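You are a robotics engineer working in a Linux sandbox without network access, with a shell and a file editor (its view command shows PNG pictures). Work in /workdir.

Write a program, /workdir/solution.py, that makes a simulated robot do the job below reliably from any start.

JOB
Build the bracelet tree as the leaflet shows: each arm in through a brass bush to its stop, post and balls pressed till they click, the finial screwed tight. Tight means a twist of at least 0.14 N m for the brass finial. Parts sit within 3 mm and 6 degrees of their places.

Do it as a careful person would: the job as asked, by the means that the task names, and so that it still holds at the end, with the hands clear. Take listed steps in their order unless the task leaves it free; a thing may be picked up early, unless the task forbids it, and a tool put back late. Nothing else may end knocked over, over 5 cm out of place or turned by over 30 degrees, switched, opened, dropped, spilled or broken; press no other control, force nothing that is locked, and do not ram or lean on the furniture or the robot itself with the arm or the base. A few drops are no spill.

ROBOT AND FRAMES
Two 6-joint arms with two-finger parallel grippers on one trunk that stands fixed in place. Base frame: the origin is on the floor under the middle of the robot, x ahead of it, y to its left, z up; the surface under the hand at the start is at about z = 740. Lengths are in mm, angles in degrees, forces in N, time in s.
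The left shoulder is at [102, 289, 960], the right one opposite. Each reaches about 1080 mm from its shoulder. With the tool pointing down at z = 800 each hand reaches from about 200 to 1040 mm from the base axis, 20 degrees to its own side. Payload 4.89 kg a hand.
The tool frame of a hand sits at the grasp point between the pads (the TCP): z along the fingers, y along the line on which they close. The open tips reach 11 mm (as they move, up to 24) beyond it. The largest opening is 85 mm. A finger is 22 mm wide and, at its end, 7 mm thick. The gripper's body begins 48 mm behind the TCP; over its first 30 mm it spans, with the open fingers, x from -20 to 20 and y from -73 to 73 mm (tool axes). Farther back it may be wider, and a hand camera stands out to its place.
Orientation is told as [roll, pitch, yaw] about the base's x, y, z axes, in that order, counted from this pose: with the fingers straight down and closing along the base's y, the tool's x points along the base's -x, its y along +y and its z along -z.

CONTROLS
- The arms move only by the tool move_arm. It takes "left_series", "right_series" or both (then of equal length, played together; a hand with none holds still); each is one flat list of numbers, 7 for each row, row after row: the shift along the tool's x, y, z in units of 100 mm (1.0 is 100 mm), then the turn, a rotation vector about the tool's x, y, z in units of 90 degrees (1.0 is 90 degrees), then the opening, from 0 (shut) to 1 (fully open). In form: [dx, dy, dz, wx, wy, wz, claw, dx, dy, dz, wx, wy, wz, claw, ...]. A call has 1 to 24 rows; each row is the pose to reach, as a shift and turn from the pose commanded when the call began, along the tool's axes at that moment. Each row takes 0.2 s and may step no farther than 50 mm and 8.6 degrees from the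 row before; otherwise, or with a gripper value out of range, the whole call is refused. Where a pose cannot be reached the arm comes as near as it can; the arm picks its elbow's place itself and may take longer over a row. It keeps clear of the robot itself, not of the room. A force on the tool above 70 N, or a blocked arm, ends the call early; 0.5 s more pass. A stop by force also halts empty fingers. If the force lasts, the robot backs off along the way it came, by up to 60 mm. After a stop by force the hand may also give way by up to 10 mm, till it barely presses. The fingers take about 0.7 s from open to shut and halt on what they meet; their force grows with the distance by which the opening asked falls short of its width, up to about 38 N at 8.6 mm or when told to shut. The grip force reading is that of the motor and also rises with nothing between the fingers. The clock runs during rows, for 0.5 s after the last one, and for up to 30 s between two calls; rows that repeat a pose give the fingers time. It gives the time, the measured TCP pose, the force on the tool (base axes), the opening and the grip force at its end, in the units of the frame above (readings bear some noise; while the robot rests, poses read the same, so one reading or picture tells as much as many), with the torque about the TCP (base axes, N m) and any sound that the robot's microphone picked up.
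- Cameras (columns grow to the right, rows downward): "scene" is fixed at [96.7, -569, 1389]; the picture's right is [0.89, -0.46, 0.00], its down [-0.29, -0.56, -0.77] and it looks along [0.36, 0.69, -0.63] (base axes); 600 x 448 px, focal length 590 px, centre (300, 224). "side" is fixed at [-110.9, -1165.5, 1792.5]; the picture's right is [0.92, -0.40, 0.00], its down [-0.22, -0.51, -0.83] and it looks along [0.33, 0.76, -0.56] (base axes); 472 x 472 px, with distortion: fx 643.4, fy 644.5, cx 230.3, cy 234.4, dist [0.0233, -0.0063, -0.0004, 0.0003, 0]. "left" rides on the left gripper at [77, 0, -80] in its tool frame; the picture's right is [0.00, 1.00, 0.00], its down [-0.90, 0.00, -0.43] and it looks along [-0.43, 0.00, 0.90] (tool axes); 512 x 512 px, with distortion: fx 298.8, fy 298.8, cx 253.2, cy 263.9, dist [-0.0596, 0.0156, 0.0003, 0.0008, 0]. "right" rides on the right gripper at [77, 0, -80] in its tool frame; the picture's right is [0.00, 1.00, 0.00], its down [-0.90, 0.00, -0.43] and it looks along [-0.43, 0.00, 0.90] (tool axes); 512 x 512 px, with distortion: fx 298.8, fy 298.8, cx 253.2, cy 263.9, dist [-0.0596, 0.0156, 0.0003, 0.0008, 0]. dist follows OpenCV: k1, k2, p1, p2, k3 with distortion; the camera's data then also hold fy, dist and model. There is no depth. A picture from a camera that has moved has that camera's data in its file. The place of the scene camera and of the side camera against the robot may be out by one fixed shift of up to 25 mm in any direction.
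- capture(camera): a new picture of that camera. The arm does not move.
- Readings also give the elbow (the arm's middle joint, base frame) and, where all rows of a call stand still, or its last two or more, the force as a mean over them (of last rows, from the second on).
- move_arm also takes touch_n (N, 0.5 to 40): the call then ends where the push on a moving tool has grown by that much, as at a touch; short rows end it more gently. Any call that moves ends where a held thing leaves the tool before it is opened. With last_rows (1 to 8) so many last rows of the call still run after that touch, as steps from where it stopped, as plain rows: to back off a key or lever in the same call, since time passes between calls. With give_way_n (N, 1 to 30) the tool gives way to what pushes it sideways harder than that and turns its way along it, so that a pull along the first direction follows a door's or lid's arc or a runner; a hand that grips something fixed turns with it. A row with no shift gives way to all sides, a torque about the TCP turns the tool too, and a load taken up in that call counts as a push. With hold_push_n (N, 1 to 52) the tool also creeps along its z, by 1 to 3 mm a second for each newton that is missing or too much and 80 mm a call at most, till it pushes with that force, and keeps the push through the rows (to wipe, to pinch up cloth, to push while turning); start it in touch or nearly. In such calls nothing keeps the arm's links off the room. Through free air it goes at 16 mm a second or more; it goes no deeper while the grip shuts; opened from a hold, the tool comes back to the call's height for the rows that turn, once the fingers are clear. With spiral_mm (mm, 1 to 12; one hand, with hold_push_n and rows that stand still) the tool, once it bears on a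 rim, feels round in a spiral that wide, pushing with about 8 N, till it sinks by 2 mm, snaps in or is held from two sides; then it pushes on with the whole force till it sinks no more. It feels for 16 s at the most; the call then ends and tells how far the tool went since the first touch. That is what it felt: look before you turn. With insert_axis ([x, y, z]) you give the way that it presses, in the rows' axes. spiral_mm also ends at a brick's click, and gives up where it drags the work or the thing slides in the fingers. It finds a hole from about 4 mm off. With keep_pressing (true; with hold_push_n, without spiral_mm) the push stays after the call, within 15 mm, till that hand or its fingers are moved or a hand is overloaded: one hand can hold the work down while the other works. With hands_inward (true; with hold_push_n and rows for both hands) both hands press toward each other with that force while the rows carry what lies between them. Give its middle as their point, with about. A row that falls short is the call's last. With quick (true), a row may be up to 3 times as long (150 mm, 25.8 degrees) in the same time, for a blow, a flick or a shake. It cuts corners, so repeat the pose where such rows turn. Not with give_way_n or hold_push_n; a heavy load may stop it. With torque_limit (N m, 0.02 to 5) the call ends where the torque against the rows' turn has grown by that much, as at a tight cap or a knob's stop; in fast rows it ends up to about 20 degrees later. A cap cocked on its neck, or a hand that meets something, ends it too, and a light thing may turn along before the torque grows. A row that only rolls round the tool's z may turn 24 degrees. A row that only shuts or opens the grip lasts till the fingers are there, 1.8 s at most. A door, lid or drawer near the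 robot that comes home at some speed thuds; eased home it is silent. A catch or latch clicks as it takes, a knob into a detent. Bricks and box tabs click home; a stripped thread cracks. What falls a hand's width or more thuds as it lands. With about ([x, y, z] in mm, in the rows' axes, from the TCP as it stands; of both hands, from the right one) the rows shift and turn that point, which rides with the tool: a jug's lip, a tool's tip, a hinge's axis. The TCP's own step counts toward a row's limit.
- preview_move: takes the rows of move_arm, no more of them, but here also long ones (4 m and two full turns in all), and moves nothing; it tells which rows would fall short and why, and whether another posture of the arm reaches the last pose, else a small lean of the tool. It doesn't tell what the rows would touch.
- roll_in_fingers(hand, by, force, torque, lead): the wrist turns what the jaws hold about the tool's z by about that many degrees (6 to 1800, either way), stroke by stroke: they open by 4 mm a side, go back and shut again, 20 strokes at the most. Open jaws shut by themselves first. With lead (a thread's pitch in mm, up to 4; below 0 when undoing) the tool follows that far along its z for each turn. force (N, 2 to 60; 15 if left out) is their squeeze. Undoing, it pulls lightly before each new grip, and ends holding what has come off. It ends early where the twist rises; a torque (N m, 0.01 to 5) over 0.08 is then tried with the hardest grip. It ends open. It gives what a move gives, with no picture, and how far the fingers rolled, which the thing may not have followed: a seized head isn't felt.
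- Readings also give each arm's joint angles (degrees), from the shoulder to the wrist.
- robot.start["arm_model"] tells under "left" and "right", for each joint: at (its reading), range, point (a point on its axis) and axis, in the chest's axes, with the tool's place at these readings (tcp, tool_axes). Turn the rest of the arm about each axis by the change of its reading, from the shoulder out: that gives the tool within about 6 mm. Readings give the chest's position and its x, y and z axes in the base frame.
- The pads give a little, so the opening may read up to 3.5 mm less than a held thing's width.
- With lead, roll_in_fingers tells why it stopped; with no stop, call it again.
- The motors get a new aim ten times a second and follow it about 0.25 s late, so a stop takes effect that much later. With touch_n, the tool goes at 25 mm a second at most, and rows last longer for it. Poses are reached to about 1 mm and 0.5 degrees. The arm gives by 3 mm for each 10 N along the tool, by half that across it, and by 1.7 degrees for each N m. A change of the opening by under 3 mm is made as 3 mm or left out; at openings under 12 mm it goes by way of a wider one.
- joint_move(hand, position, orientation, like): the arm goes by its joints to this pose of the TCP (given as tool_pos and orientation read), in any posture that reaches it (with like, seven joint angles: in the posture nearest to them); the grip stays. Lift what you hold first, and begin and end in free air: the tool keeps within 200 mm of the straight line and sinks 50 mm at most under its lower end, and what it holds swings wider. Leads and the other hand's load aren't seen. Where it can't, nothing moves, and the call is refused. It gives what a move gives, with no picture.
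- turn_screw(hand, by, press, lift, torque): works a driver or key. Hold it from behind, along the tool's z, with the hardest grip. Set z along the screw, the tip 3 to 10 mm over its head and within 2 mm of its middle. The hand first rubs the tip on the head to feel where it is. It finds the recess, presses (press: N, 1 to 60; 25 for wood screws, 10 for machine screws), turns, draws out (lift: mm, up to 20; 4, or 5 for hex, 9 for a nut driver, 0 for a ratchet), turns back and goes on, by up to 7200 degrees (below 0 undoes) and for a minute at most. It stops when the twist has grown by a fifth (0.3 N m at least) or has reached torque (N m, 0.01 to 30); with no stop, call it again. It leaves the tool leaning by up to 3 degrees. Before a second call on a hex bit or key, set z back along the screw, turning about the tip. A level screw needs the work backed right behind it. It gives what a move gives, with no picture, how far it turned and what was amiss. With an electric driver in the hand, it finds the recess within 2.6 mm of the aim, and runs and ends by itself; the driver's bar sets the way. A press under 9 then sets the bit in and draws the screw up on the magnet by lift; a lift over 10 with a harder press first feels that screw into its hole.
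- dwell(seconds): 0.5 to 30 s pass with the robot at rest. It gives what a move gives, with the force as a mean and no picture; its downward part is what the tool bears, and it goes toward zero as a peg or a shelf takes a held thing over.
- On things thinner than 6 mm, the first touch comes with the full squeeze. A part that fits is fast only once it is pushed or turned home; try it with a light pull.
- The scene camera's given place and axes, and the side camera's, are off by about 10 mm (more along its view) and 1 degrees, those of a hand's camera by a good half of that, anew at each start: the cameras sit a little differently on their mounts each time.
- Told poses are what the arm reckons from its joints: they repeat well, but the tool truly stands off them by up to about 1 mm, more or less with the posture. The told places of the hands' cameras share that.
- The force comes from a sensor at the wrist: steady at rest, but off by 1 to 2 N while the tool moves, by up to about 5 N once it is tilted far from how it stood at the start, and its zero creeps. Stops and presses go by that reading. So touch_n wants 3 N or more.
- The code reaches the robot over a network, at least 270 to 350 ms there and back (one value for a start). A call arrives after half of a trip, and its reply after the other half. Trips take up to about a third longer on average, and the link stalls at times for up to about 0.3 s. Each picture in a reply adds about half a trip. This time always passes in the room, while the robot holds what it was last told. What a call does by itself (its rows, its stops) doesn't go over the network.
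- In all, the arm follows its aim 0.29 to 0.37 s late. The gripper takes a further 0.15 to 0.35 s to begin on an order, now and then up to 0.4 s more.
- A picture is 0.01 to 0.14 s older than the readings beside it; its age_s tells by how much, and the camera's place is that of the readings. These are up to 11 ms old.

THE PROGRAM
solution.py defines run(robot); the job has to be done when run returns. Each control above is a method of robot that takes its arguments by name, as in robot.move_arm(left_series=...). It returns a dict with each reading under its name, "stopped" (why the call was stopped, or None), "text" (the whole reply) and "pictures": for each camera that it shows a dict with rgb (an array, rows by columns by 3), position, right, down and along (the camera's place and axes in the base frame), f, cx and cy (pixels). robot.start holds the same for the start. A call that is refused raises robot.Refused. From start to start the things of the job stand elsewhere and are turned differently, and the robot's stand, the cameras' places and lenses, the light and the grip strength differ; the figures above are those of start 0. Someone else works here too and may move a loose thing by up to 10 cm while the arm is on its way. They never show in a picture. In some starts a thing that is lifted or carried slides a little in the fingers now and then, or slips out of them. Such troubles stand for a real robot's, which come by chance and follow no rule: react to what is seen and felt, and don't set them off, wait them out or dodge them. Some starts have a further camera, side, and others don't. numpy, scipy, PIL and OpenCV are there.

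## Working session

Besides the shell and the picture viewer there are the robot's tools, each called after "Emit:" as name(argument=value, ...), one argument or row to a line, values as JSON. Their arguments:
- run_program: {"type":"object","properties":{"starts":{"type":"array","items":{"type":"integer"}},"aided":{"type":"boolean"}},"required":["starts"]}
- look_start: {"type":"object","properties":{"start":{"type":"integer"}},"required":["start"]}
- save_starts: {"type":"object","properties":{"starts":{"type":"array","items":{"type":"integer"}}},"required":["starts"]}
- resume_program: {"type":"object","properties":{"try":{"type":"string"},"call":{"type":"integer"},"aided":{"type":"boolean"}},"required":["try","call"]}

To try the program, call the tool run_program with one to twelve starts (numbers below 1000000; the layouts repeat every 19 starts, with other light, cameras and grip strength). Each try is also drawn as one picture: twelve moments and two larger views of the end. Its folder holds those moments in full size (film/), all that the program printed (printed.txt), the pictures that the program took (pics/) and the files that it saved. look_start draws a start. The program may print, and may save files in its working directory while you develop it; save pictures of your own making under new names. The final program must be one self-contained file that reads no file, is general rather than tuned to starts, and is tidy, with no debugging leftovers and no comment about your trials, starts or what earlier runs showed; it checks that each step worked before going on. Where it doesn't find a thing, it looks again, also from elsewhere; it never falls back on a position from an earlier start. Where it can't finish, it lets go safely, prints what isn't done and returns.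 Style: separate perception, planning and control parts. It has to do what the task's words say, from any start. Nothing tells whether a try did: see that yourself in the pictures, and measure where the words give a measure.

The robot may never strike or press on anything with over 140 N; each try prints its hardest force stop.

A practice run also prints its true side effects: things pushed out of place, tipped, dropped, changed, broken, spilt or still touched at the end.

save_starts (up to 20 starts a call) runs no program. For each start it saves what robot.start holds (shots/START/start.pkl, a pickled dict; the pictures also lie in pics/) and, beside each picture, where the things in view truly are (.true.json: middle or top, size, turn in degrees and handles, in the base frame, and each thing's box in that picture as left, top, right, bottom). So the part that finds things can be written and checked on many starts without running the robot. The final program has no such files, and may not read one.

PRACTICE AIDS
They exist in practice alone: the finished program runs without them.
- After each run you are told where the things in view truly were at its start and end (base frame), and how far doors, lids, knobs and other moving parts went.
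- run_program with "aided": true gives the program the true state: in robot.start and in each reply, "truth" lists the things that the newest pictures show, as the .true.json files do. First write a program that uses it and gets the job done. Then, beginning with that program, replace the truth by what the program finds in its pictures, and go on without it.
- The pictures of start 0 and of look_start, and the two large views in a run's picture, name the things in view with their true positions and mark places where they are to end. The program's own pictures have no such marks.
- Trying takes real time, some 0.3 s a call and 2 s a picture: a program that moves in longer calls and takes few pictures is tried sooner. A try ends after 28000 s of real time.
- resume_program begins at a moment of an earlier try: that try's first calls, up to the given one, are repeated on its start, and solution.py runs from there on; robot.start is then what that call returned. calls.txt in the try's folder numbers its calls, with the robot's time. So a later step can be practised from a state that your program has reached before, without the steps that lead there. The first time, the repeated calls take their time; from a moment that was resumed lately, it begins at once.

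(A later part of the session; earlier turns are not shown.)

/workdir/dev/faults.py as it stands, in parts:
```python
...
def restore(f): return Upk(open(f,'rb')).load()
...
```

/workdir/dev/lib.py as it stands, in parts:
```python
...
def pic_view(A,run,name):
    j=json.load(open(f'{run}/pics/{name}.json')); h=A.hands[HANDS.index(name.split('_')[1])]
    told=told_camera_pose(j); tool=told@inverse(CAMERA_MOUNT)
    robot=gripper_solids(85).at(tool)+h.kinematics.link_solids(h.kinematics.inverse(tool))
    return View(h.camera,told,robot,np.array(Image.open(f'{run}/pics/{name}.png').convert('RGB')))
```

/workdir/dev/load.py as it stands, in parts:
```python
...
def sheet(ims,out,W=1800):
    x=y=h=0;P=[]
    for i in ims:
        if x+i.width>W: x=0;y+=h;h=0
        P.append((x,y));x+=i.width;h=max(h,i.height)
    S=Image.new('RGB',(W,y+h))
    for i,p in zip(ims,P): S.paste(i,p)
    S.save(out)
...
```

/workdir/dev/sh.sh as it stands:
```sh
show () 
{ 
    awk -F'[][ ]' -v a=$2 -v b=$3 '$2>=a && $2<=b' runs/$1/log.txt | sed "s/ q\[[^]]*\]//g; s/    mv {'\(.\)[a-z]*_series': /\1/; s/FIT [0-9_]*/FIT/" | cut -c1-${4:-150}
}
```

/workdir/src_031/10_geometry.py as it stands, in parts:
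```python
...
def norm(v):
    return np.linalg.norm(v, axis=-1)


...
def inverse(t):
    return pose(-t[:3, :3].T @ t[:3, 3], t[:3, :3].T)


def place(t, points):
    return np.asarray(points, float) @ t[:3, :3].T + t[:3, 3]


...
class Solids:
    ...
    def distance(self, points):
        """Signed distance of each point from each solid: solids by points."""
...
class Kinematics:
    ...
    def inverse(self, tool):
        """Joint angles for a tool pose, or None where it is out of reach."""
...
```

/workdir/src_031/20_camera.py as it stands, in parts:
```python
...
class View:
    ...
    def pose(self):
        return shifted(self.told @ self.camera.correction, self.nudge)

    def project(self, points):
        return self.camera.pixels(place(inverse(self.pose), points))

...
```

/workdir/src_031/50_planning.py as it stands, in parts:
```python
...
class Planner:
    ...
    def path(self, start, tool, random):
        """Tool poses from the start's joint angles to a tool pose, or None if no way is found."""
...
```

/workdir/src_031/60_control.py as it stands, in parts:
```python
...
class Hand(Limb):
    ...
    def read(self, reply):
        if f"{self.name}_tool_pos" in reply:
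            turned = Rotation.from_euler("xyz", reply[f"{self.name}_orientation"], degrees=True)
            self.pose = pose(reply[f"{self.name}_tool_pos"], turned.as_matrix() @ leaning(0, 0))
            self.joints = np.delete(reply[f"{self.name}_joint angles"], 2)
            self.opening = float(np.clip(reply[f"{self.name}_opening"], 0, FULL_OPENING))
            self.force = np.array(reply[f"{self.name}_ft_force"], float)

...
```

```bash
cd /workdir; cat src/40_finding.py
```

```text
# ----------------------------------------------------------------------------------------------
# Perception: the room and the loose parts
# ----------------------------------------------------------------------------------------------

TABLE_DEPTH, LEAFLET_WIDTH, LEAFLET_TOP = 722.0, 420.0, TABLE + 268


def find_leaflet(points):
    """The frame of the leaning sheet that holds most of the points: origin at its middle, x along
    it, z out of its front."""
    points = points[(points[:, 2] > TABLE + 25) & (points[:, 2] < LEAFLET_TOP)]
    if len(points) < 30:
        raise Setback("the leaflet isn't seen")
    random, best = np.random.default_rng(0), np.zeros(len(points), bool)
    for a, b, c in points[random.integers(len(points), size=(400, 3))]:
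        normal = unit(np.cross(b - a, c - a))
        near = (np.abs((points - a) @ normal) < 6) & (norm(points - a) < LEAFLET_WIDTH)
        if 0.15 < abs(normal[2]) < 0.85 and near.sum() > best.sum():
            best = near
    if best.sum() < 30:
        raise Setback("the leaflet isn't seen")
    middle = points[best].mean(0)
    normal = np.linalg.svd(points[best] - middle, full_matrices=False)[2][2]
    normal *= np.sign(normal[2])
    frame = pose(middle, axes(normal, np.cross(Z, normal)))
    across = np.percentile(place(inverse(frame), points[best])[:, 0], (0.5, 99.5)).mean()
    return frame @ pose((across, ((TABLE + LEAFLET_TOP) / 2 - middle[2]) / frame[2, 1], 0))


def leaflet_solids(leaflet, margin=4.0):
    """The sheet and the closed wedge that it leans on."""
    height, width = LEAFLET_TOP - TABLE, LEAFLET_WIDTH + 2 * margin
    length = height / leaflet[2, 1]
    top, run = place(leaflet, (0, length / 2, 0)), length * leaflet[2, 2]
    steps = union(box((share * run / 2 - 22, 0, -height * (1 + share) / 2),
                      (share * run + 44, width, height * (1 - share)), WHITE)
                  for share in (0, 0.2, 0.4, 0.6, 0.8))
    return (box((0, 0, -15), (width, length, 30), WHITE).at(leaflet)
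            + steps.at(upright(top, azimuth_of(leaflet[:3, 2]))))


class Room:
    """The table top's extent, and what stands on it, from where the views see the bare table."""

    CORNER, FINE, CELL, TALLEST = np.array([100, -1100]), 5, 20, 280

    def __init__(self, views):
        self.views = views
        self.bare = [cv2.erode(v.likeness(GREEN), np.ones((3, 3))) * v.open_pixels(Solids())
                     for v in views]
        grid = level_grid(self.CORNER, (1300, 1300), self.FINE, TABLE)
        seen = ndimage.binary_opening(self._free(grid), iterations=3)
        if seen.sum() < 2000:
            raise Setback("the table isn't seen")
        seen &= grid[..., 0] < np.percentile(grid[seen][:, 0], 0.1) + TABLE_DEPTH
        self.low, self.high = np.percentile(grid[seen][:, :2], (0.1, 99.9), axis=0)
        self.spaces = ndimage.distance_transform_edt(seen) * self.FINE

    def space(self, points):
        """How far the bare table reaches around each point."""
        cells = (points[:, :2] - self.CORNER) / self.FINE
        return ndimage.map_coordinates(self.spaces, cells.T, order=1)

    def _free(self, grid):
        return np.any([sample(bare, view.project(grid)) > 0.5
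                       for view, bare in zip(self.views, self.bare)], 0)

    def walls(self):
        """Whatever lies beyond the table's far edge and ends counts as a wall, and so do the
        shelves that line the left wall behind the table."""
        (near, right), (far, left) = self.low, self.high
        return (box((far + 205, 0, 1000), (400, 4000, 2000))
                + box((0, left + 205, 1000), (4000, 400, 2000))
                + box((0, right - 205, 1000), (4000, 400, 2000))
                + box((near - 760, left - 180, 1000), (600, 400, 2000)))

    def clutter(self, known):
        """Blocks over the places, away from the known solids, where something may stand."""
        ground = level_grid(self.low + 30, self.high - 20, self.CELL, TABLE)
        heights = np.full(ground.shape[:2], self.TALLEST)
        for height in (220, 160, 110, 60, 30, 0):
            heights[self._free(ground + Z * height)] = height
        for height in range(20, self.TALLEST, 40):
            gaps = known.distance(ground.reshape(-1, 3) + Z * height).min(0)
            heights[gaps.reshape(heights.shape) < (60 if height == 20 else 35)] = 0
        heights = ndimage.maximum_filter(heights, 2, origin=-1)[::2, ::2]
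        blocks = []
        for row, points in zip(heights, ground[::2, ::2] + self.CELL / 2 * (X + Y)):
            for height, run in itertools.groupby(zip(row, points), key=lambda cell: cell[0]):
                run = np.array([point for _, point in run])
                if height > 30:
                    size = (2 * self.CELL, 2 * self.CELL * len(run), height)
                    blocks.append(box(run.mean(0) + Z * height / 2, size))
        return union(blocks)


def lying(height):
    return pose(Z * (TABLE + height), axes(X, Y))


class Resting:
    """How a shape rests on the table: its pose at no yaw, the yaw after which its outline repeats,
    how far a first guess may be off, and the poses that share that outline."""

    def __init__(self, at, period, doubt, variants):
        self.pose, self.period, self.doubt, self.variants = at, period, doubt, variants

    def widened(self, doubt, variants=()):
        return Resting(self.pose, self.period, doubt, [*self.variants, *variants])

    def tilt(self, at):
        """By how many degrees a pose is tipped from this one."""
        return abs(angle_between(at[:3, 2], Z) - angle_between(self.pose[:3, 2], Z))

    def fit(self, shape, guess, others, views):
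        """The likeliest way in which the shape rests near a guess. A long one is also tried
        shifted lengthwise, as its outline tells little about that."""
        def around(poses):
            return likeliest(shape, [at @ variant for at in poses for variant in self.variants],
                             self.doubt, others, views)

        fit = around([guess])
        if shape in LONG and 0.4 < fit.support < 0.95:
            again = around([fit.pose @ pose(Z * shift) for shift in range(-28, 29, 14)])
            return max(fit, again, key=lambda fit: fit.evidence)
        return fit


def turns(step, end=360):
    return [upright(ORIGIN, angle) for angle in range(0, end, step)]


def _both_ways(variants, length):
    return variants + [pose(Z * length, rotation(180 * Y)) @ variant for variant in variants]


RESTING = {
    FOOT: Resting(pose(Z * (TABLE + FOOT_HEIGHT)), 1, [6, 6, 1, 0, 0, 8], turns(15, 90)),
    POST: Resting(lying(POST_SIDE / 2) @ pose(-Z * POST_HEIGHT / 2), 180, [4, 4, 6, 2, 2, 0],
                  _both_ways(turns(90), POST_HEIGHT)),
    COLLAR: Resting(pose(Z * TABLE), 90, [5, 5, 1, 0, 0, 5], [pose()]),
    ARM: Resting(lying(24) @ pose(Z * 6), 180, [4, 6, 6, 1.5, 2, 0], _both_ways([pose()], -12)),
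    BALL: Resting(pose(Z * (TABLE + 17), rotation(180 * Y)), 1, [5, 5, 1.5, 0, 0, 0], [pose()]),
    FINIAL: Resting(pose(Z * (TABLE + 8)), 1, [5, 5, 1.5, 0, 0, 0], [pose()]),
}
BALL_TILTS = (60, 90, 120, 152, 180)
FALLEN = {
    FOOT: RESTING[FOOT],
    POST: RESTING[POST].widened([5, 5, 6, 4, 4, 0]),
    COLLAR: RESTING[COLLAR].widened(
        [5] * 6, [turn @ pose((11.3, 0, 22.8), rotation(90 * Y)) for turn in turns(90)]),
    ARM: RESTING[ARM].widened([6, 6, 6, 4, 4, 0], _both_ways([pose(-14 * Y)], -12)),
    BALL: RESTING[BALL].widened([5, 5, 5, 0, 0, 0]),
    FINIAL: RESTING[FINIAL].widened(
        [5, 5, 5, 8, 8, 0], [turn @ pose((-10, 0, height), rotation(tilt * Y))
                             for tilt, height in ((90, 10), (120, 14)) for turn in turns(30)]),
}


class Finder:
    """Looks for loose parts in an area of the table."""

    STEP = 2.5

    def __init__(self, views, low, high, screens):
        self.views, self.low, self.high = views, low, high
        self.open = [view.open_pixels(screens) for view in views]

    def _weights(self, points):
        """For each view, how well it sees the points: steeply, from near and unhindered."""
        weights = []
        for view, clear in zip(self.views, self.open):
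            way = view.pose[:3, 3] - points
            steep = way[..., 2] / norm(way)
            weights.append(sample(clear, view.project(points)) * steep ** 8 * (400 / norm(way)) ** 2)
        return np.array(weights)

    def _outline(self, solids, height):
        """A filter that answers to the solids' outline from above."""
        reach = self.STEP * math.ceil((norm(solids.frames[:, :2, 3]) + norm(solids.half)).max()
                                      / self.STEP + 4)
        grid = level_grid((-reach,) * 2, (reach + 1,) * 2, self.STEP, height)
        colours = solids.first_hit(Z * 1e5, unit(grid.reshape(-1, 3) - Z * 1e5))[1]
        colours = colours.reshape(grid.shape[:2])
        inside = colours == solids.colour[0]
        around = ndimage.binary_dilation(inside, iterations=3) & (colours == OTHER)
        return inside / inside.sum() - 1.5 * around / around.sum()

    def guesses(self, shape):
        """Poses at which a shape may rest, the likeliest first, each with its best views."""
        resting = RESTING[shape]
        solids = shape.solids.at(resting.pose)
        height = place(resting.pose, shape.middle)[2] + (10 if shape is FOOT else 4)
        grid = level_grid(self.low, self.high, self.STEP, height)
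        weights = self._weights(grid)
        plan = sum(w * sample(v.likeness(solids.colour[0]), v.project(grid))
                   for v, w in zip(self.views, weights)) / (weights.sum(0) + 1e-6)
        yaws = np.arange(0, resting.period, 5)
        scores = np.array([cv2.filter2D(plan, -1, self._outline(solids.at(upright(ORIGIN, yaw)), height))
                           for yaw in yaws])
        score = scores.max(0)
        while score.max() > 0.25:
            cell = np.unravel_index(score.argmax(), score.shape)
            guess = upright(grid[cell] * (1, 1, 0), yaws[scores[:, *cell].argmax()]) @ resting.pose
            gaps = shape.solids.at(guess).distance(grid.reshape(-1, 3)).min(0)
            score[gaps.reshape(score.shape) < 14] = score[cell] = 0
            yield guess, [self.views[i] for i in np.argsort(-weights[:, *cell])[:4]]

    def find(self, shape, count, others, fallen=False):
        """The best fits for up to so many parts of a shape, away from the other solids."""
        resting, fits = (FALLEN if fallen else RESTING)[shape], []
        for guess, views in itertools.islice(self.guesses(shape), count + 25):
            middle = place(guess, shape.middle)
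            if middle[0] < self.low[0] + 30 or len(others) and others.distance(middle[None]).min() < 8:
                continue
            fit = resting.fit(shape, guess, others, views)
            if fit.good and fit.support > 0.55:
                fits.append(fit)
                others += shape.solids.at(fit.pose)
            if sum(fit.support > 0.75 for fit in fits) == count or len(fits) == count + 2:
                break
        return sorted(fits, key=lambda fit: -fit.support)[:count]


def tree_places(views, centre):
    """The likeliest places around a centre for a red post that stands on a red foot."""
    grid = level_grid(centre[:2] - 220, centre[:2] + 220, 4, TABLE)
    ring = np.array([heading(azimuth) for azimuth in range(0, 360, 20)])
    groups = ((1, np.outer(range(60, 280, 12), Z)), (1, 64 * ring + 10 * Z), (-1, 78 * ring))
    reds = [view.likeness(RED) for view in views]
    score = ndimage.gaussian_filter(sum(
        weight * np.mean([sample(red, view.project(grid + offset)) for offset in offsets], 0)
        for view, red in zip(views, reds) for weight, offsets in groups), 1)
    for _ in range(3):
        spot = grid[np.unravel_index(score.argmax(), score.shape)]
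        score[norm(grid - spot) < 20] = -np.inf
        yield spot


def hole_direction(centre, views):
    """Which way a ball's hole points: where a view shows a dark spot, else straight down."""
    ways = unit([heading(azimuth) + Z * math.tan(math.radians(elevation))
                 for elevation in range(-36, 90, 6) for azimuth in range(0, 360, 6)])
    ring = np.array([heading(azimuth) for azimuth in range(0, 360, 45)])
    rings = np.array([ring @ axes(way, Z).T for way in ways])
    darkness = np.zeros(len(ways))
    for view in views:
        eye, bright = view.pose[:3, 3], tints(view.image)[2]
        inner, outer = (sample(bright, view.project(centre + BALL_FLAT * ways[:, None] + r * rings))
                        for r in (2.3, 6))
        facing = ways @ unit(eye - centre) > 0.4
        darkness = np.maximum(darkness, facing * (outer - inner).min(1))
    if darkness.max() < 0.15:
        return -Z
    way = ways[darkness.argmax()]
    tilt = min(BALL_TILTS, key=lambda tilt: abs(tilt - angle_between(way, -Z)))
    return rotation(tilt * heading(azimuth_of(way) - 90)) @ -Z
```

```bash
cd /workdir; cat > /tmp/t.py <<'E'
exec(open('/workdir/dev/lib.py').read())
import sys
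def views_of(run,A,lo,hi,pt,rad=70,size=300,maxn=15):
    ims=[]
    names=sorted(os.path.basename(f)[:-5] for f in glob.glob(run+'/pics/*.json') if 'true' not in f and ('left' in f or 'right' in f))
    for n in names:
        k=int(n.split('_')[0])
        if not lo<=k<=hi: continue
        try: v=pic_view(A,run,n)
        except Exception as e: continue
        px=v.project(np.array([pt],float))[0]
        if not (np.isfinite(px).all() and 10<px[0]<500 and 10<px[1]<500): continue
        r=int(rad*300/norm(v.pose[:3,3]-pt))
        im=Image.fromarray(v.rgb).crop((int(px[0]-r),int(px[1]-r),int(px[0]+r),int(px[1]+r))).resize((size,size),Image.BICUBIC).rotate(180)
        d=ImageDraw.Draw(im); d.text((2,2),n,fill=(255,0,0)); d.ellipse([size/2-2,size/2-2,size/2+2,size/2+2],outline=(255,0,255))
        ims.append(im)
    return ims[:maxn]
E
cp /tmp/t.py dev/lib2.py
ls runs/031_start66/pics | sed -n '1,6p;400,406p'; sed -n '608,640p' runs/031_start66/calls.txt | cut -c1-100; ls runs/031_start66/pics | tail -3
```

```text
000_left.json
000_left.png
000_right.json
000_right.png
000_scene.json
000_scene.png
1597_left.png
1602_right.json
1602_right.png
1605_right.json
1605_right.png
1608_right.json
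1608_right.png
608 1238.1 s move_arm
609 1240.2 s move_arm
610 1242.1 s dwell
611 1243.5 s move_arm
612 1245.5 s move_arm
613 1247.6 s move_arm
614 1249.6 s move_arm
615 1250.5 s preview_move
616 1255.7 s move_arm
617 1256.2 s preview_move
618 1257.6 s move_arm
619 1259.8 s move_arm
620 1260.5 s preview_move
621 1264.9 s move_arm
622 1265.3 s capture
623 1265.8 s preview_move
624 1269.1 s move_arm
625 1269.5 s capture
626 1270.1 s preview_move
627 1274.4 s move_arm
628 1274.7 s preview_move
629 1276.1 s move_arm
630 1276.5 s capture
631 1277.7 s preview_move
632 1281.2 s move_arm
633 1281.5 s capture
634 1282.1 s preview_move
635 1285.3 s move_arm
636 1285.9 s capture
637 1286.5 s preview_move
638 1291.1 s move_arm
639 1291.5 s capture
640 1292.8 s preview_move
995_right.png
998_right.json
998_right.png
```

```bash
cd /workdir; cat > /tmp/t.py <<'E'
exec(open('/workdir/dev/lib2.py').read())
run='runs/031_start66'; A,_,_=restore(run+'/fail_09_4630.pkl')
ims=views_of(run,A,611,775,(740,-149,753),rad=110)
print(len(ims)); sheet(ims)
L=A.sight.leaflet; print(L, place(inverse(L),(740,-149,753)))
E
python3 /tmp/t.py
```

```text
15
[[  0.08   0.5   -0.86 735.5 ]
 [ -1.     0.04  -0.07  44.75]
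 [ -0.     0.87   0.5  874.  ]
 [  0.     0.     0.     1.  ]] [ 193.52 -109.97  -51.56]
```

View /workdir/v/a.png

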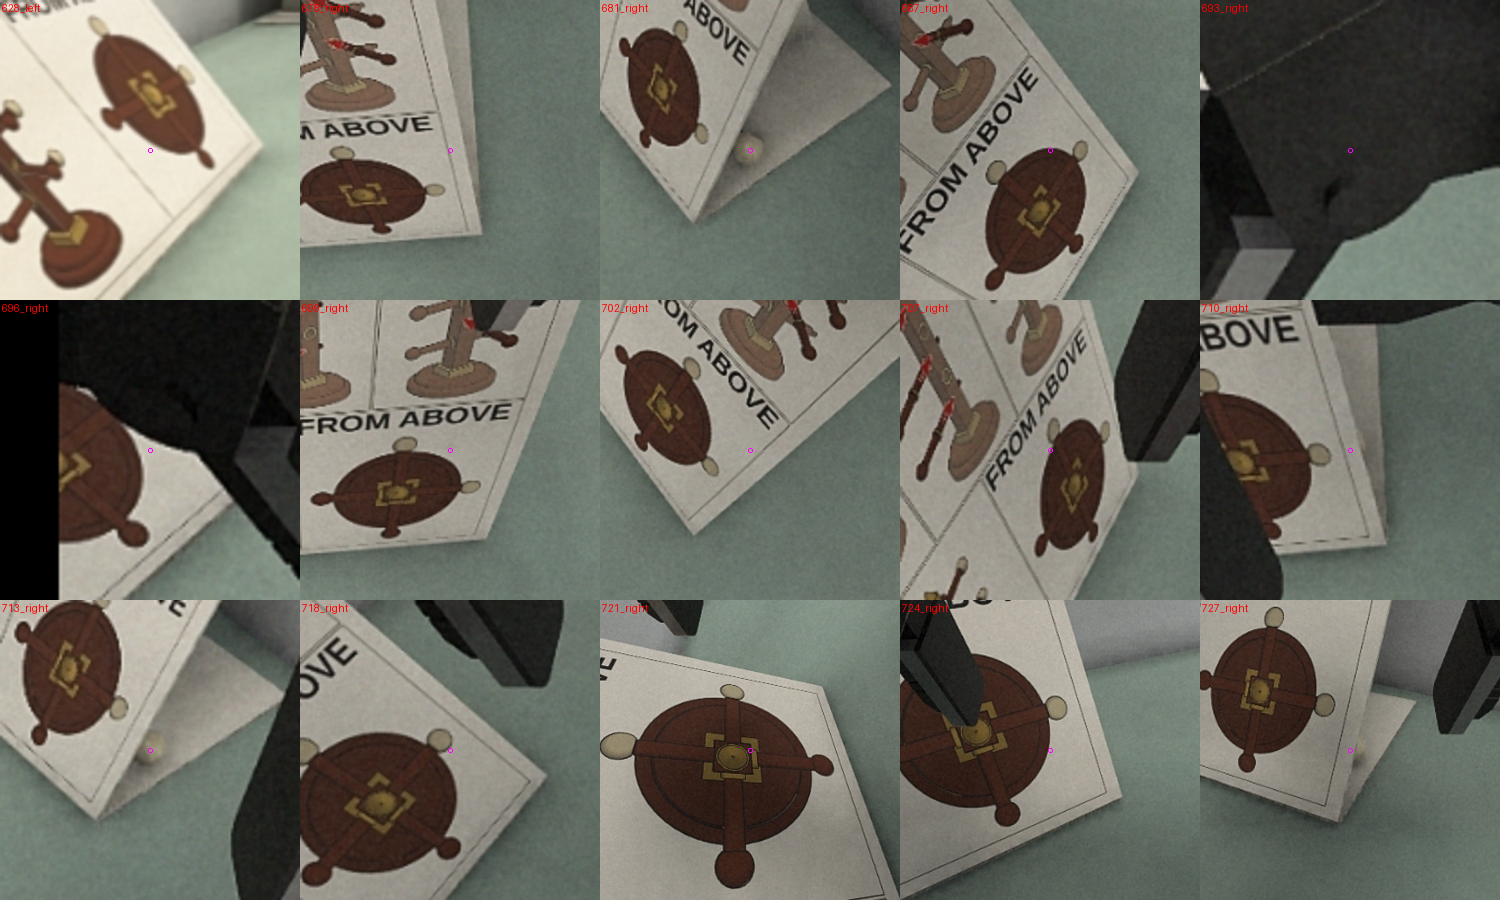

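```bash
cd /workdir; cat > /tmp/t.py <<'E'
exec(open('/workdir/dev/lib2.py').read())
run='runs/031_start44'; A,_,_=restore(glob.glob(run+'/fail_*.pkl')[0])
ims=views_of(run,A,2621,3200,(668,46,751),rad=90,maxn=60)
print(len(ims)); sheet(ims[::3][:15])
L=A.sight.leaflet; print(L, place(inverse(L),(668,46,751)))
print(A.world.furniture.distance(np.array([(668,46,751.)])).min())
E
python3 /tmp/t.py; . dev/sh.sh; grep -v " mv " runs/031_start44/log.txt | awk -F'[][ ]' '$2>=2380 && $2<=3200' | cut -c1-190
```

```text
60
[[ -0.07   0.5   -0.86 748.97]
 [ -1.    -0.04   0.06  12.84]
 [  0.     0.87   0.5  874.  ]
 [  0.     0.     0.     1.  ]] [ -27.32 -148.09   10.41]
10.413150798372811
[2381 4454s] FAULT drop tray [ 562.88 -298.03  785.  ]
[2383 4457s]     dwell {'seconds': 1.0}   
[2383 4457s] setback: the ball slipped (injected)
[2424 4535s] FIT 2424_074 ball s0.88 n185 moved [-0.23 -0.28 -0.92] turn [0. 0. 0.] err [1.32 1.15 2.15] yaw -35.0 tilt 120
[2448 4584s] FIT 2448_075 ball s0.89 n37 moved [ 0.47  0.27 -0.85] turn [0. 0. 0.] err [ 1.54  0.09 -1.01] yaw 69.0 tilt 120
[2496 4678s] FIT 2496_076 ball s0.89 n222 moved [-0.42 -0.04 -0.1 ] turn [ 0.  0. -0.] err [1.32 0.58 2.26] yaw 104.0 tilt 120
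[2502 4693s] FIT 2502_077 ball s1.00 n37 moved [ 0.46 -0.03 -0.39] turn [-0.  0. -0.] err [0.99 0.19 0.37] yaw 104.0 tilt 120
[2554 4802s] FIT 2554_078 ball s0.97 n185 moved [ 0.11 -0.01  0.1 ] turn [0. 0. 0.] err [ 0.28  0.38 -0.  ] yaw 9.0 tilt 0
[2588 4867s] FIT 2588_079 post s0.81 n135 moved [-0.01  0.1   0.03] turn [-0.    0.06  0.23] err [ 0.34 -1.02  0.03] yaw 177.0 tilt 0
[2601 4890s] FIT 2601_080 arm s0.92 n100 moved [-0.96  3.44  0.62] turn [ 0.05  0.41 -0.  ] err [-0.69  0.22 -0.01] yaw 180.0 tilt 90
[2607 4900s] FIT 2607_081 ball s1.00 n37 moved [-0.01 -0.19 -0.31] turn [-0.  0.  0.] err [ 0.27  0.19 -0.32] yaw 9.0 tilt 0
[2620 4928s] setback: the ball slipped out of the right hand
[2655 4988s] FIT 2655_082 ball s0.91 n222 moved [-0.55  0.34  0.4 ] turn [0. 0. 0.] err [ 0.17 -0.92  2.21] yaw -149.0 tilt 152
[2690 5059s] FIT 2690_083 ball s1.00 n37 moved [ 0.63  0.27 -0.83] turn [-0.  0. -0.] err [ 0.48 -0.3  -0.5 ] yaw -149.0 tilt 152
[2740 5163s] FIT 2740_084 ball s0.22 n219 moved [-2.65  0.74  2.28] turn [0. 0. 0.] err [-10.96  12.06  13.62] yaw -54.0 tilt 152
[2764 5208s] FIT 2764_085 ball s0.90 n222 moved [-0.44 -0.07 -0.17] turn [0. 0. 0.] err [ 1.17 -0.12  2.02] yaw -50.0 tilt 120
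[2870 5400s] setback: 1 of the balls not found
[2903 5459s] FIT 2903_086 ball s0.23 n219 moved [-2.2   0.9   2.06] turn [ 0.  0. -0.] err [-10.87  12.22  13.49] yaw -54.0 tilt 152
[2927 5506s] FIT 2927_087 ball s0.89 n221 moved [-0.59  0.02 -0.35] turn [0. 0. 0.] err [ 1.2  -0.07  1.99] yaw -50.0 tilt 120
[3031 5694s] setback: 1 of the balls not found
[3064 5756s] FIT 3064_088 ball s0.19 n222 moved [-3.47  1.21  2.11] turn [0. 0. 0.] err [-10.71  11.39  12.99] yaw -54.0 tilt 152
[3088 5804s] FIT 3088_089 ball s0.88 n222 moved [-0.73  0.11  0.34] turn [0. 0. 0.] err [ 1.18 -0.07  2.09] yaw -50.0 tilt 120
[3196 5995s] setback: 1 of the balls not found
```

View /workdir/v/a.png

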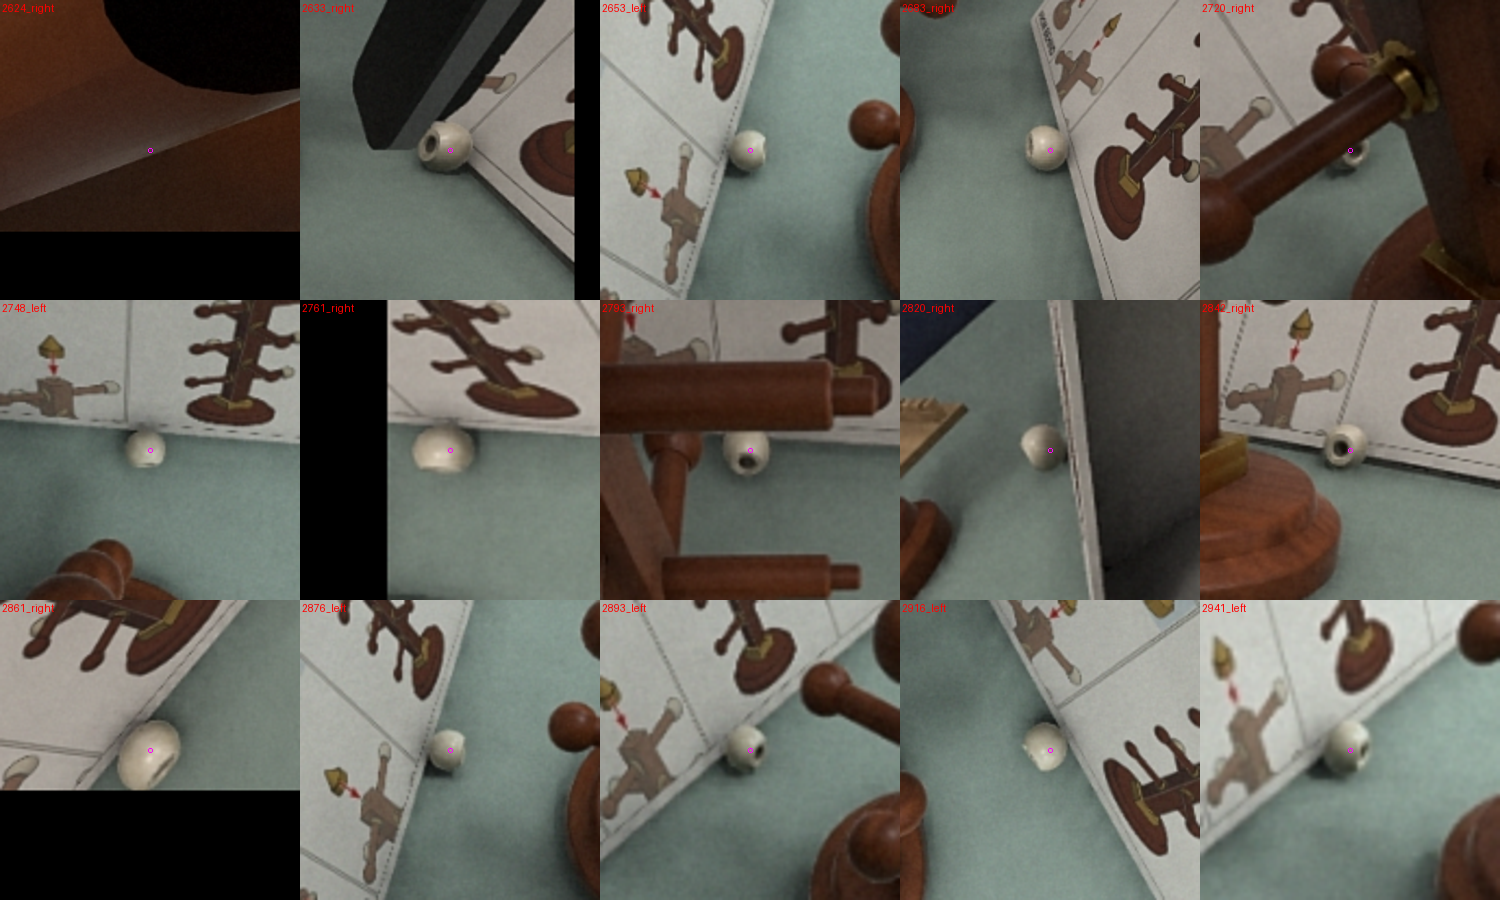

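```bash
cd /workdir; cat src/30_measure.py; cat > /tmp/t.py <<'E'
exec(open('/workdir/dev/lib2.py').read())
run='runs/031_start44'; A,_,_=restore(glob.glob(run+'/fail_*.pkl')[0])
ims=views_of(run,A,2695,2741,(684,-268,750),rad=70,maxn=60)
print(len(ims)); sheet(ims[:15])
E
python3 /tmp/t.py
```

```text
# ----------------------------------------------------------------------------------------------
# Perception: measuring a part by its edges
# ----------------------------------------------------------------------------------------------

EDGE_SPACING = 2.0
COLOUR_STEP = np.array([[1.3, -1.3, 0], [0, 1.3, -1.3], [0.25, 0.25, 0.25]]).T


def _segment(a, b):
    count = max(2, min(60, int(norm(b - a) / EDGE_SPACING)))
    shares = (np.arange(count)[:, None] + 0.5) / count
    return a + shares * (b - a), np.tile(unit(b - a), (count, 1))


def _circle(centre, matrix, radius):
    count = int(np.clip(2 * math.pi * radius / EDGE_SPACING, 14, 100))
    angles = np.arange(count)[:, None] * 2 * math.pi / count
    u, v = matrix[:, 0], matrix[:, 1]
    return (centre + radius * (u * np.cos(angles) + v * np.sin(angles)),
            v * np.cos(angles) - u * np.sin(angles))


def _curves(half, mask, eye):
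    """The curves that may bound one solid for an eye in its frame, as points and tangents."""
    radius, flat = half[0], half[2] < 0.2
    if mask[2]:
        share = (radius / norm(eye)) ** 2
        matrix = axes(eye, np.eye(3)[np.abs(eye).argmin()])
        return [_circle(eye * share, matrix, radius * math.sqrt(1 - share))]
    if mask[0]:
        curves = [_circle(Z * z, np.eye(3), radius) for z in ([0] if flat else [-half[2], half[2]])]
        if not flat and norm(eye[:2]) > radius:
            swing = math.degrees(math.acos(radius / norm(eye[:2])))
            for side in (-swing, swing):
                rim = radius * heading(azimuth_of(eye) + side)
                curves.append(_segment(rim - Z * half[2], rim + Z * half[2]))
        return curves
    curves = []
    for axis, (i, j) in enumerate([(1, 2), (0, 2), (0, 1)]):
        for a, b in itertools.product((-1, 1), repeat=2):
            if (a * eye[i] > half[i]) != (b * eye[j] > half[j]) and not (flat and axis == 2):
                middle = np.zeros(3)
                middle[[i, j]] = a * half[i], b * half[j]
                way = np.eye(3)[axis] * half[axis]
                curves.append(_segment(middle - way, middle + way))
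    return curves


class Edges:
    """Samples of a part's edges that a view can see against another colour."""

    def __init__(self, shape, at, view, others):
        eye = view.pose[:3, 3]
        solids = shape.solids.at(at)
        drawn = solids + shape.marks.at(at)
        rows = []
        for index, frame in enumerate(drawn.frames):
            local_eye = place(inverse(frame), eye)
            if index >= len(solids) and abs(unit(local_eye)[2]) < 0.3:
                continue
            for points, tangents in _curves(drawn.half[index], drawn.round_axes[index], local_eye):
                rows.append(np.column_stack([place(frame, points), tangents @ frame[:3, :3].T,
                                             np.full(len(points), index)]))
        rows = np.concatenate(rows)
        rows = rows[view.shows(view.project(rows[:, :3]), 6)]
        points, tangents, index = rows[:, :3], rows[:, 3:6], rows[:, 6].astype(int)
        ranges, rays = norm(points - eye), unit(points - eye)
        outward = np.cross(rays, tangents)
        sideways = norm(outward)
        outward = unit(outward)
        outward *= np.sign(((points - drawn.frames[index, :3, 3]) * outward).sum(1))[:, None]
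        scene = solids + others
        clear = (sideways > 0.3) & (scene.first_hit(eye, rays, -0.4)[0] > ranges - 0.5)
        clear &= view.robot.first_hit(eye, rays, 1.5)[0] > ranges
        beside, behind = scene.first_hit(eye, unit(rays + 0.006 * outward))
        keep = clear & (behind != drawn.colour[index]) & (beside > ranges - 25)
        self.points, self.index, self.behind = points[keep], index[keep], behind[keep]
        self.colour = drawn.colour[self.index]
        self.pixels = view.project(self.points)
        along = unit(view.project(self.points + 0.1 * tangents[keep]) - self.pixels)
        self.normals = along[:, ::-1] * (1, -1)
        away = view.project(self.points + 0.1 * outward[keep]) - self.pixels
        self.normals *= np.sign((away * self.normals).sum(1))[:, None]
        self.gradient = np.stack([((view.project(self.points + 0.1 * axis) - self.pixels)
                                   * self.normals).sum(1) * 10 for axis in np.eye(3)], 1)

    def jacobian(self, pivot):
        """Pixels along each normal for a shift (mm) and turn (degrees) in the pivot's frame."""
        gradient = self.gradient @ pivot[:3, :3]
        lever = place(inverse(pivot), self.points)
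        return np.column_stack([gradient, np.radians(np.cross(lever, gradient))])

    def nearness(self, pivot, focus):
        return 1 / (1 + (norm(self.points - pivot[:3, 3]) / focus) ** 2)

    def search(self, view, span):
        """Offsets and strengths of the steps of the right kind along each sample's normal."""
        offsets = np.arange(-span - 2.5, span + 2.6, 0.5)
        lines = self.pixels[:, None] + offsets[:, None] * self.normals[:, None]
        along = self.normals[:, None, ::-1] * (1, -1)
        colours = sum(sample(view.image, lines + k * along) for k in (-1, 0, 1)) / 3
        slope = norm((colours[:, 6:-2] - colours[:, 2:-6]) @ COLOUR_STEP)
        before, here, after = slope[:, :-2], slope[:, 1:-1], slope[:, 2:]
        peak = (here >= before) & (here > after)
        exact = offsets[5:-5] + 0.25 * (after - before) / np.maximum(2 * here - before - after, 1e-6)
        inner, outer = tints(colours[:, 1:-9]), tints(colours[:, 9:-1])
        red, yellow, bright = (a - b for a, b in zip(inner, outer))
        gold, gold_outside = (y - 0.5 * np.maximum(r, 0) for r, y, _ in (inner, outer))
        glare = sample(view.glare, lines)
        brass = np.minimum((gold - gold_outside) / np.maximum(0.75 * gold, 0.28), gold / 0.3)
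        contrast = here / (colours[:, 5:-5].mean(-1) + 25)
        kind = self.colour[:, None]
        fitting = np.select(
            [kind == RED, kind == BRASS, kind == DARK, kind == PALE],
            [np.minimum(red / np.maximum(0.6 * inner[0], 0.25), inner[0] / 0.25),
             np.maximum(brass, (glare[:, 1:-9] - glare[:, 9:-1]) * (gold_outside < 0.3)),
             -bright / 0.4, np.where(self.behind[:, None] == RED, -red, red + yellow) / 0.25],
            (0.4 - np.hypot(inner[0], inner[1])) / 0.12)
        return exact, peak * np.clip(fitting, 0, 1) * np.clip(contrast / 0.2, 0, 1)


class Fit:
    """A measured pose, with the number of edges expected there and the share of them found."""

    def __init__(self, at, found):
        self.pose, self.count = at, len(found)
        self.support = float(np.mean(found)) if len(found) else 0.0

    @property
    def good(self):
        return self.support > 0.42 and self.count >= 14

    @property
    def evidence(self):
        return self.count * (self.support - 0.35)


class Subject:
    """Something to measure: a shape near a pose, among other solids.

    doubt: how far the pose may be off along and about the shape's own axes, at the pivot.
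    focus: the distance from the pivot within which edges count most."""

    def __init__(self, shape, at, doubt, others, pivot=None, focus=1000.0):
        self.shape, self.pose, self.others, self.focus = shape, at, others, focus
        self.hinge = pose(shape.middle if pivot is None else pivot)
        self.stiffness = 1.5 / np.square(np.maximum(doubt, 0.01))

    def information(self, view):
        """What a view would tell of the pose: the inverse of its covariance at the pivot."""
        edges, pivot = Edges(self.shape, self.pose, view, self.others), self.pose @ self.hinge
        jacobian, nearness = edges.jacobian(pivot), edges.nearness(pivot, self.focus)
        return (jacobian.T * nearness) @ jacobian / (1 + nearness.sum() / 40)


def _pick(offsets, strengths, expected, spread):
    """For each sample the likeliest step near where it is expected, and its weight."""
    likely = strengths * np.exp(-0.5 * ((offsets - expected[:, None]) / spread) ** 2)
    best = np.arange(len(likely)), likely.argmax(1)
    return offsets[best], likely[best]


def _fit_edges(subjects, views, span, slack):
    """Fits the subjects' poses, and a small shift of each view, searching so many pixels around."""
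    first = 6 * len(subjects)
    prior = np.diag(np.concatenate([*(s.stiffness for s in subjects),
                                    np.full(3 * len(views), 1.5 / slack ** 2)]))
    poses, total = [subject.pose for subject in subjects], np.zeros(len(prior))
    for reach, widening in ((span, 30), (min(span, 4), 2), (2, 1)):
        blocks = []
        for (i, subject), (j, view) in itertools.product(enumerate(subjects), enumerate(views)):
            nudge = slice(first + 3 * j, first + 3 * j + 3)
            view.nudge, pivot = total[nudge].copy(), poses[i] @ subject.hinge
            edges = Edges(subject.shape, poses[i], view, subject.others)
            if len(edges.points):
                jacobian = np.zeros((len(edges.points), len(prior)))
                jacobian[:, 6 * i:6 * i + 6], jacobian[:, nudge] = edges.jacobian(pivot), -edges.gradient
                blocks.append((jacobian, edges.nearness(pivot, widening * subject.focus),
                               np.full(len(jacobian), i), *edges.search(view, reach)))
        if not blocks:
            return [Fit(subject.pose, []) for subject in subjects]
        jacobian, nearness, owner, offsets, strengths = map(np.concatenate, zip(*blocks))
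        step = np.zeros(len(prior))
        for spread in np.geomspace(reach * 0.6, max(0.6, reach * 0.15), 10):
            seen, weights = _pick(offsets, strengths, jacobian @ step, spread)
            weighted = jacobian.T * weights * nearness / max(1.0, spread / 2)
            step = np.linalg.solve(weighted @ jacobian + prior, weighted @ seen - prior @ total)
        total += step
        poses = [at @ s.hinge @ pose(move[:3], rotation(move[3:])) @ inverse(s.hinge)
                 for at, s, move in zip(poses, subjects, step[:first].reshape(-1, 6))]
    found = _pick(offsets, strengths, jacobian @ step, 1.2)[1] > 0.3
    return [Fit(at, found[owner == i]) for i, at in enumerate(poses)]


def measure(subjects, views, slack=0.01):
    """Fits for subjects that the same views show: a near search, and a wide one if that isn't
    well supported. slack: by how many mm the views may disagree."""
    fits = _fit_edges(subjects, views, 10, slack)
    if min(fit.support for fit in fits) > 0.8:
        return fits
    return max(fits, _fit_edges(subjects, views, 26, slack),
               key=lambda fits: sum(fit.support for fit in fits))


def likeliest(shape, poses, doubt, others, views):
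    """The fit, begun from one of some poses, for which the views hold most evidence."""
    return max((_fit_edges([Subject(shape, at, doubt, others)], views, 10, 0.01)[0] for at in poses),
               key=lambda fit: fit.evidence)
6
```

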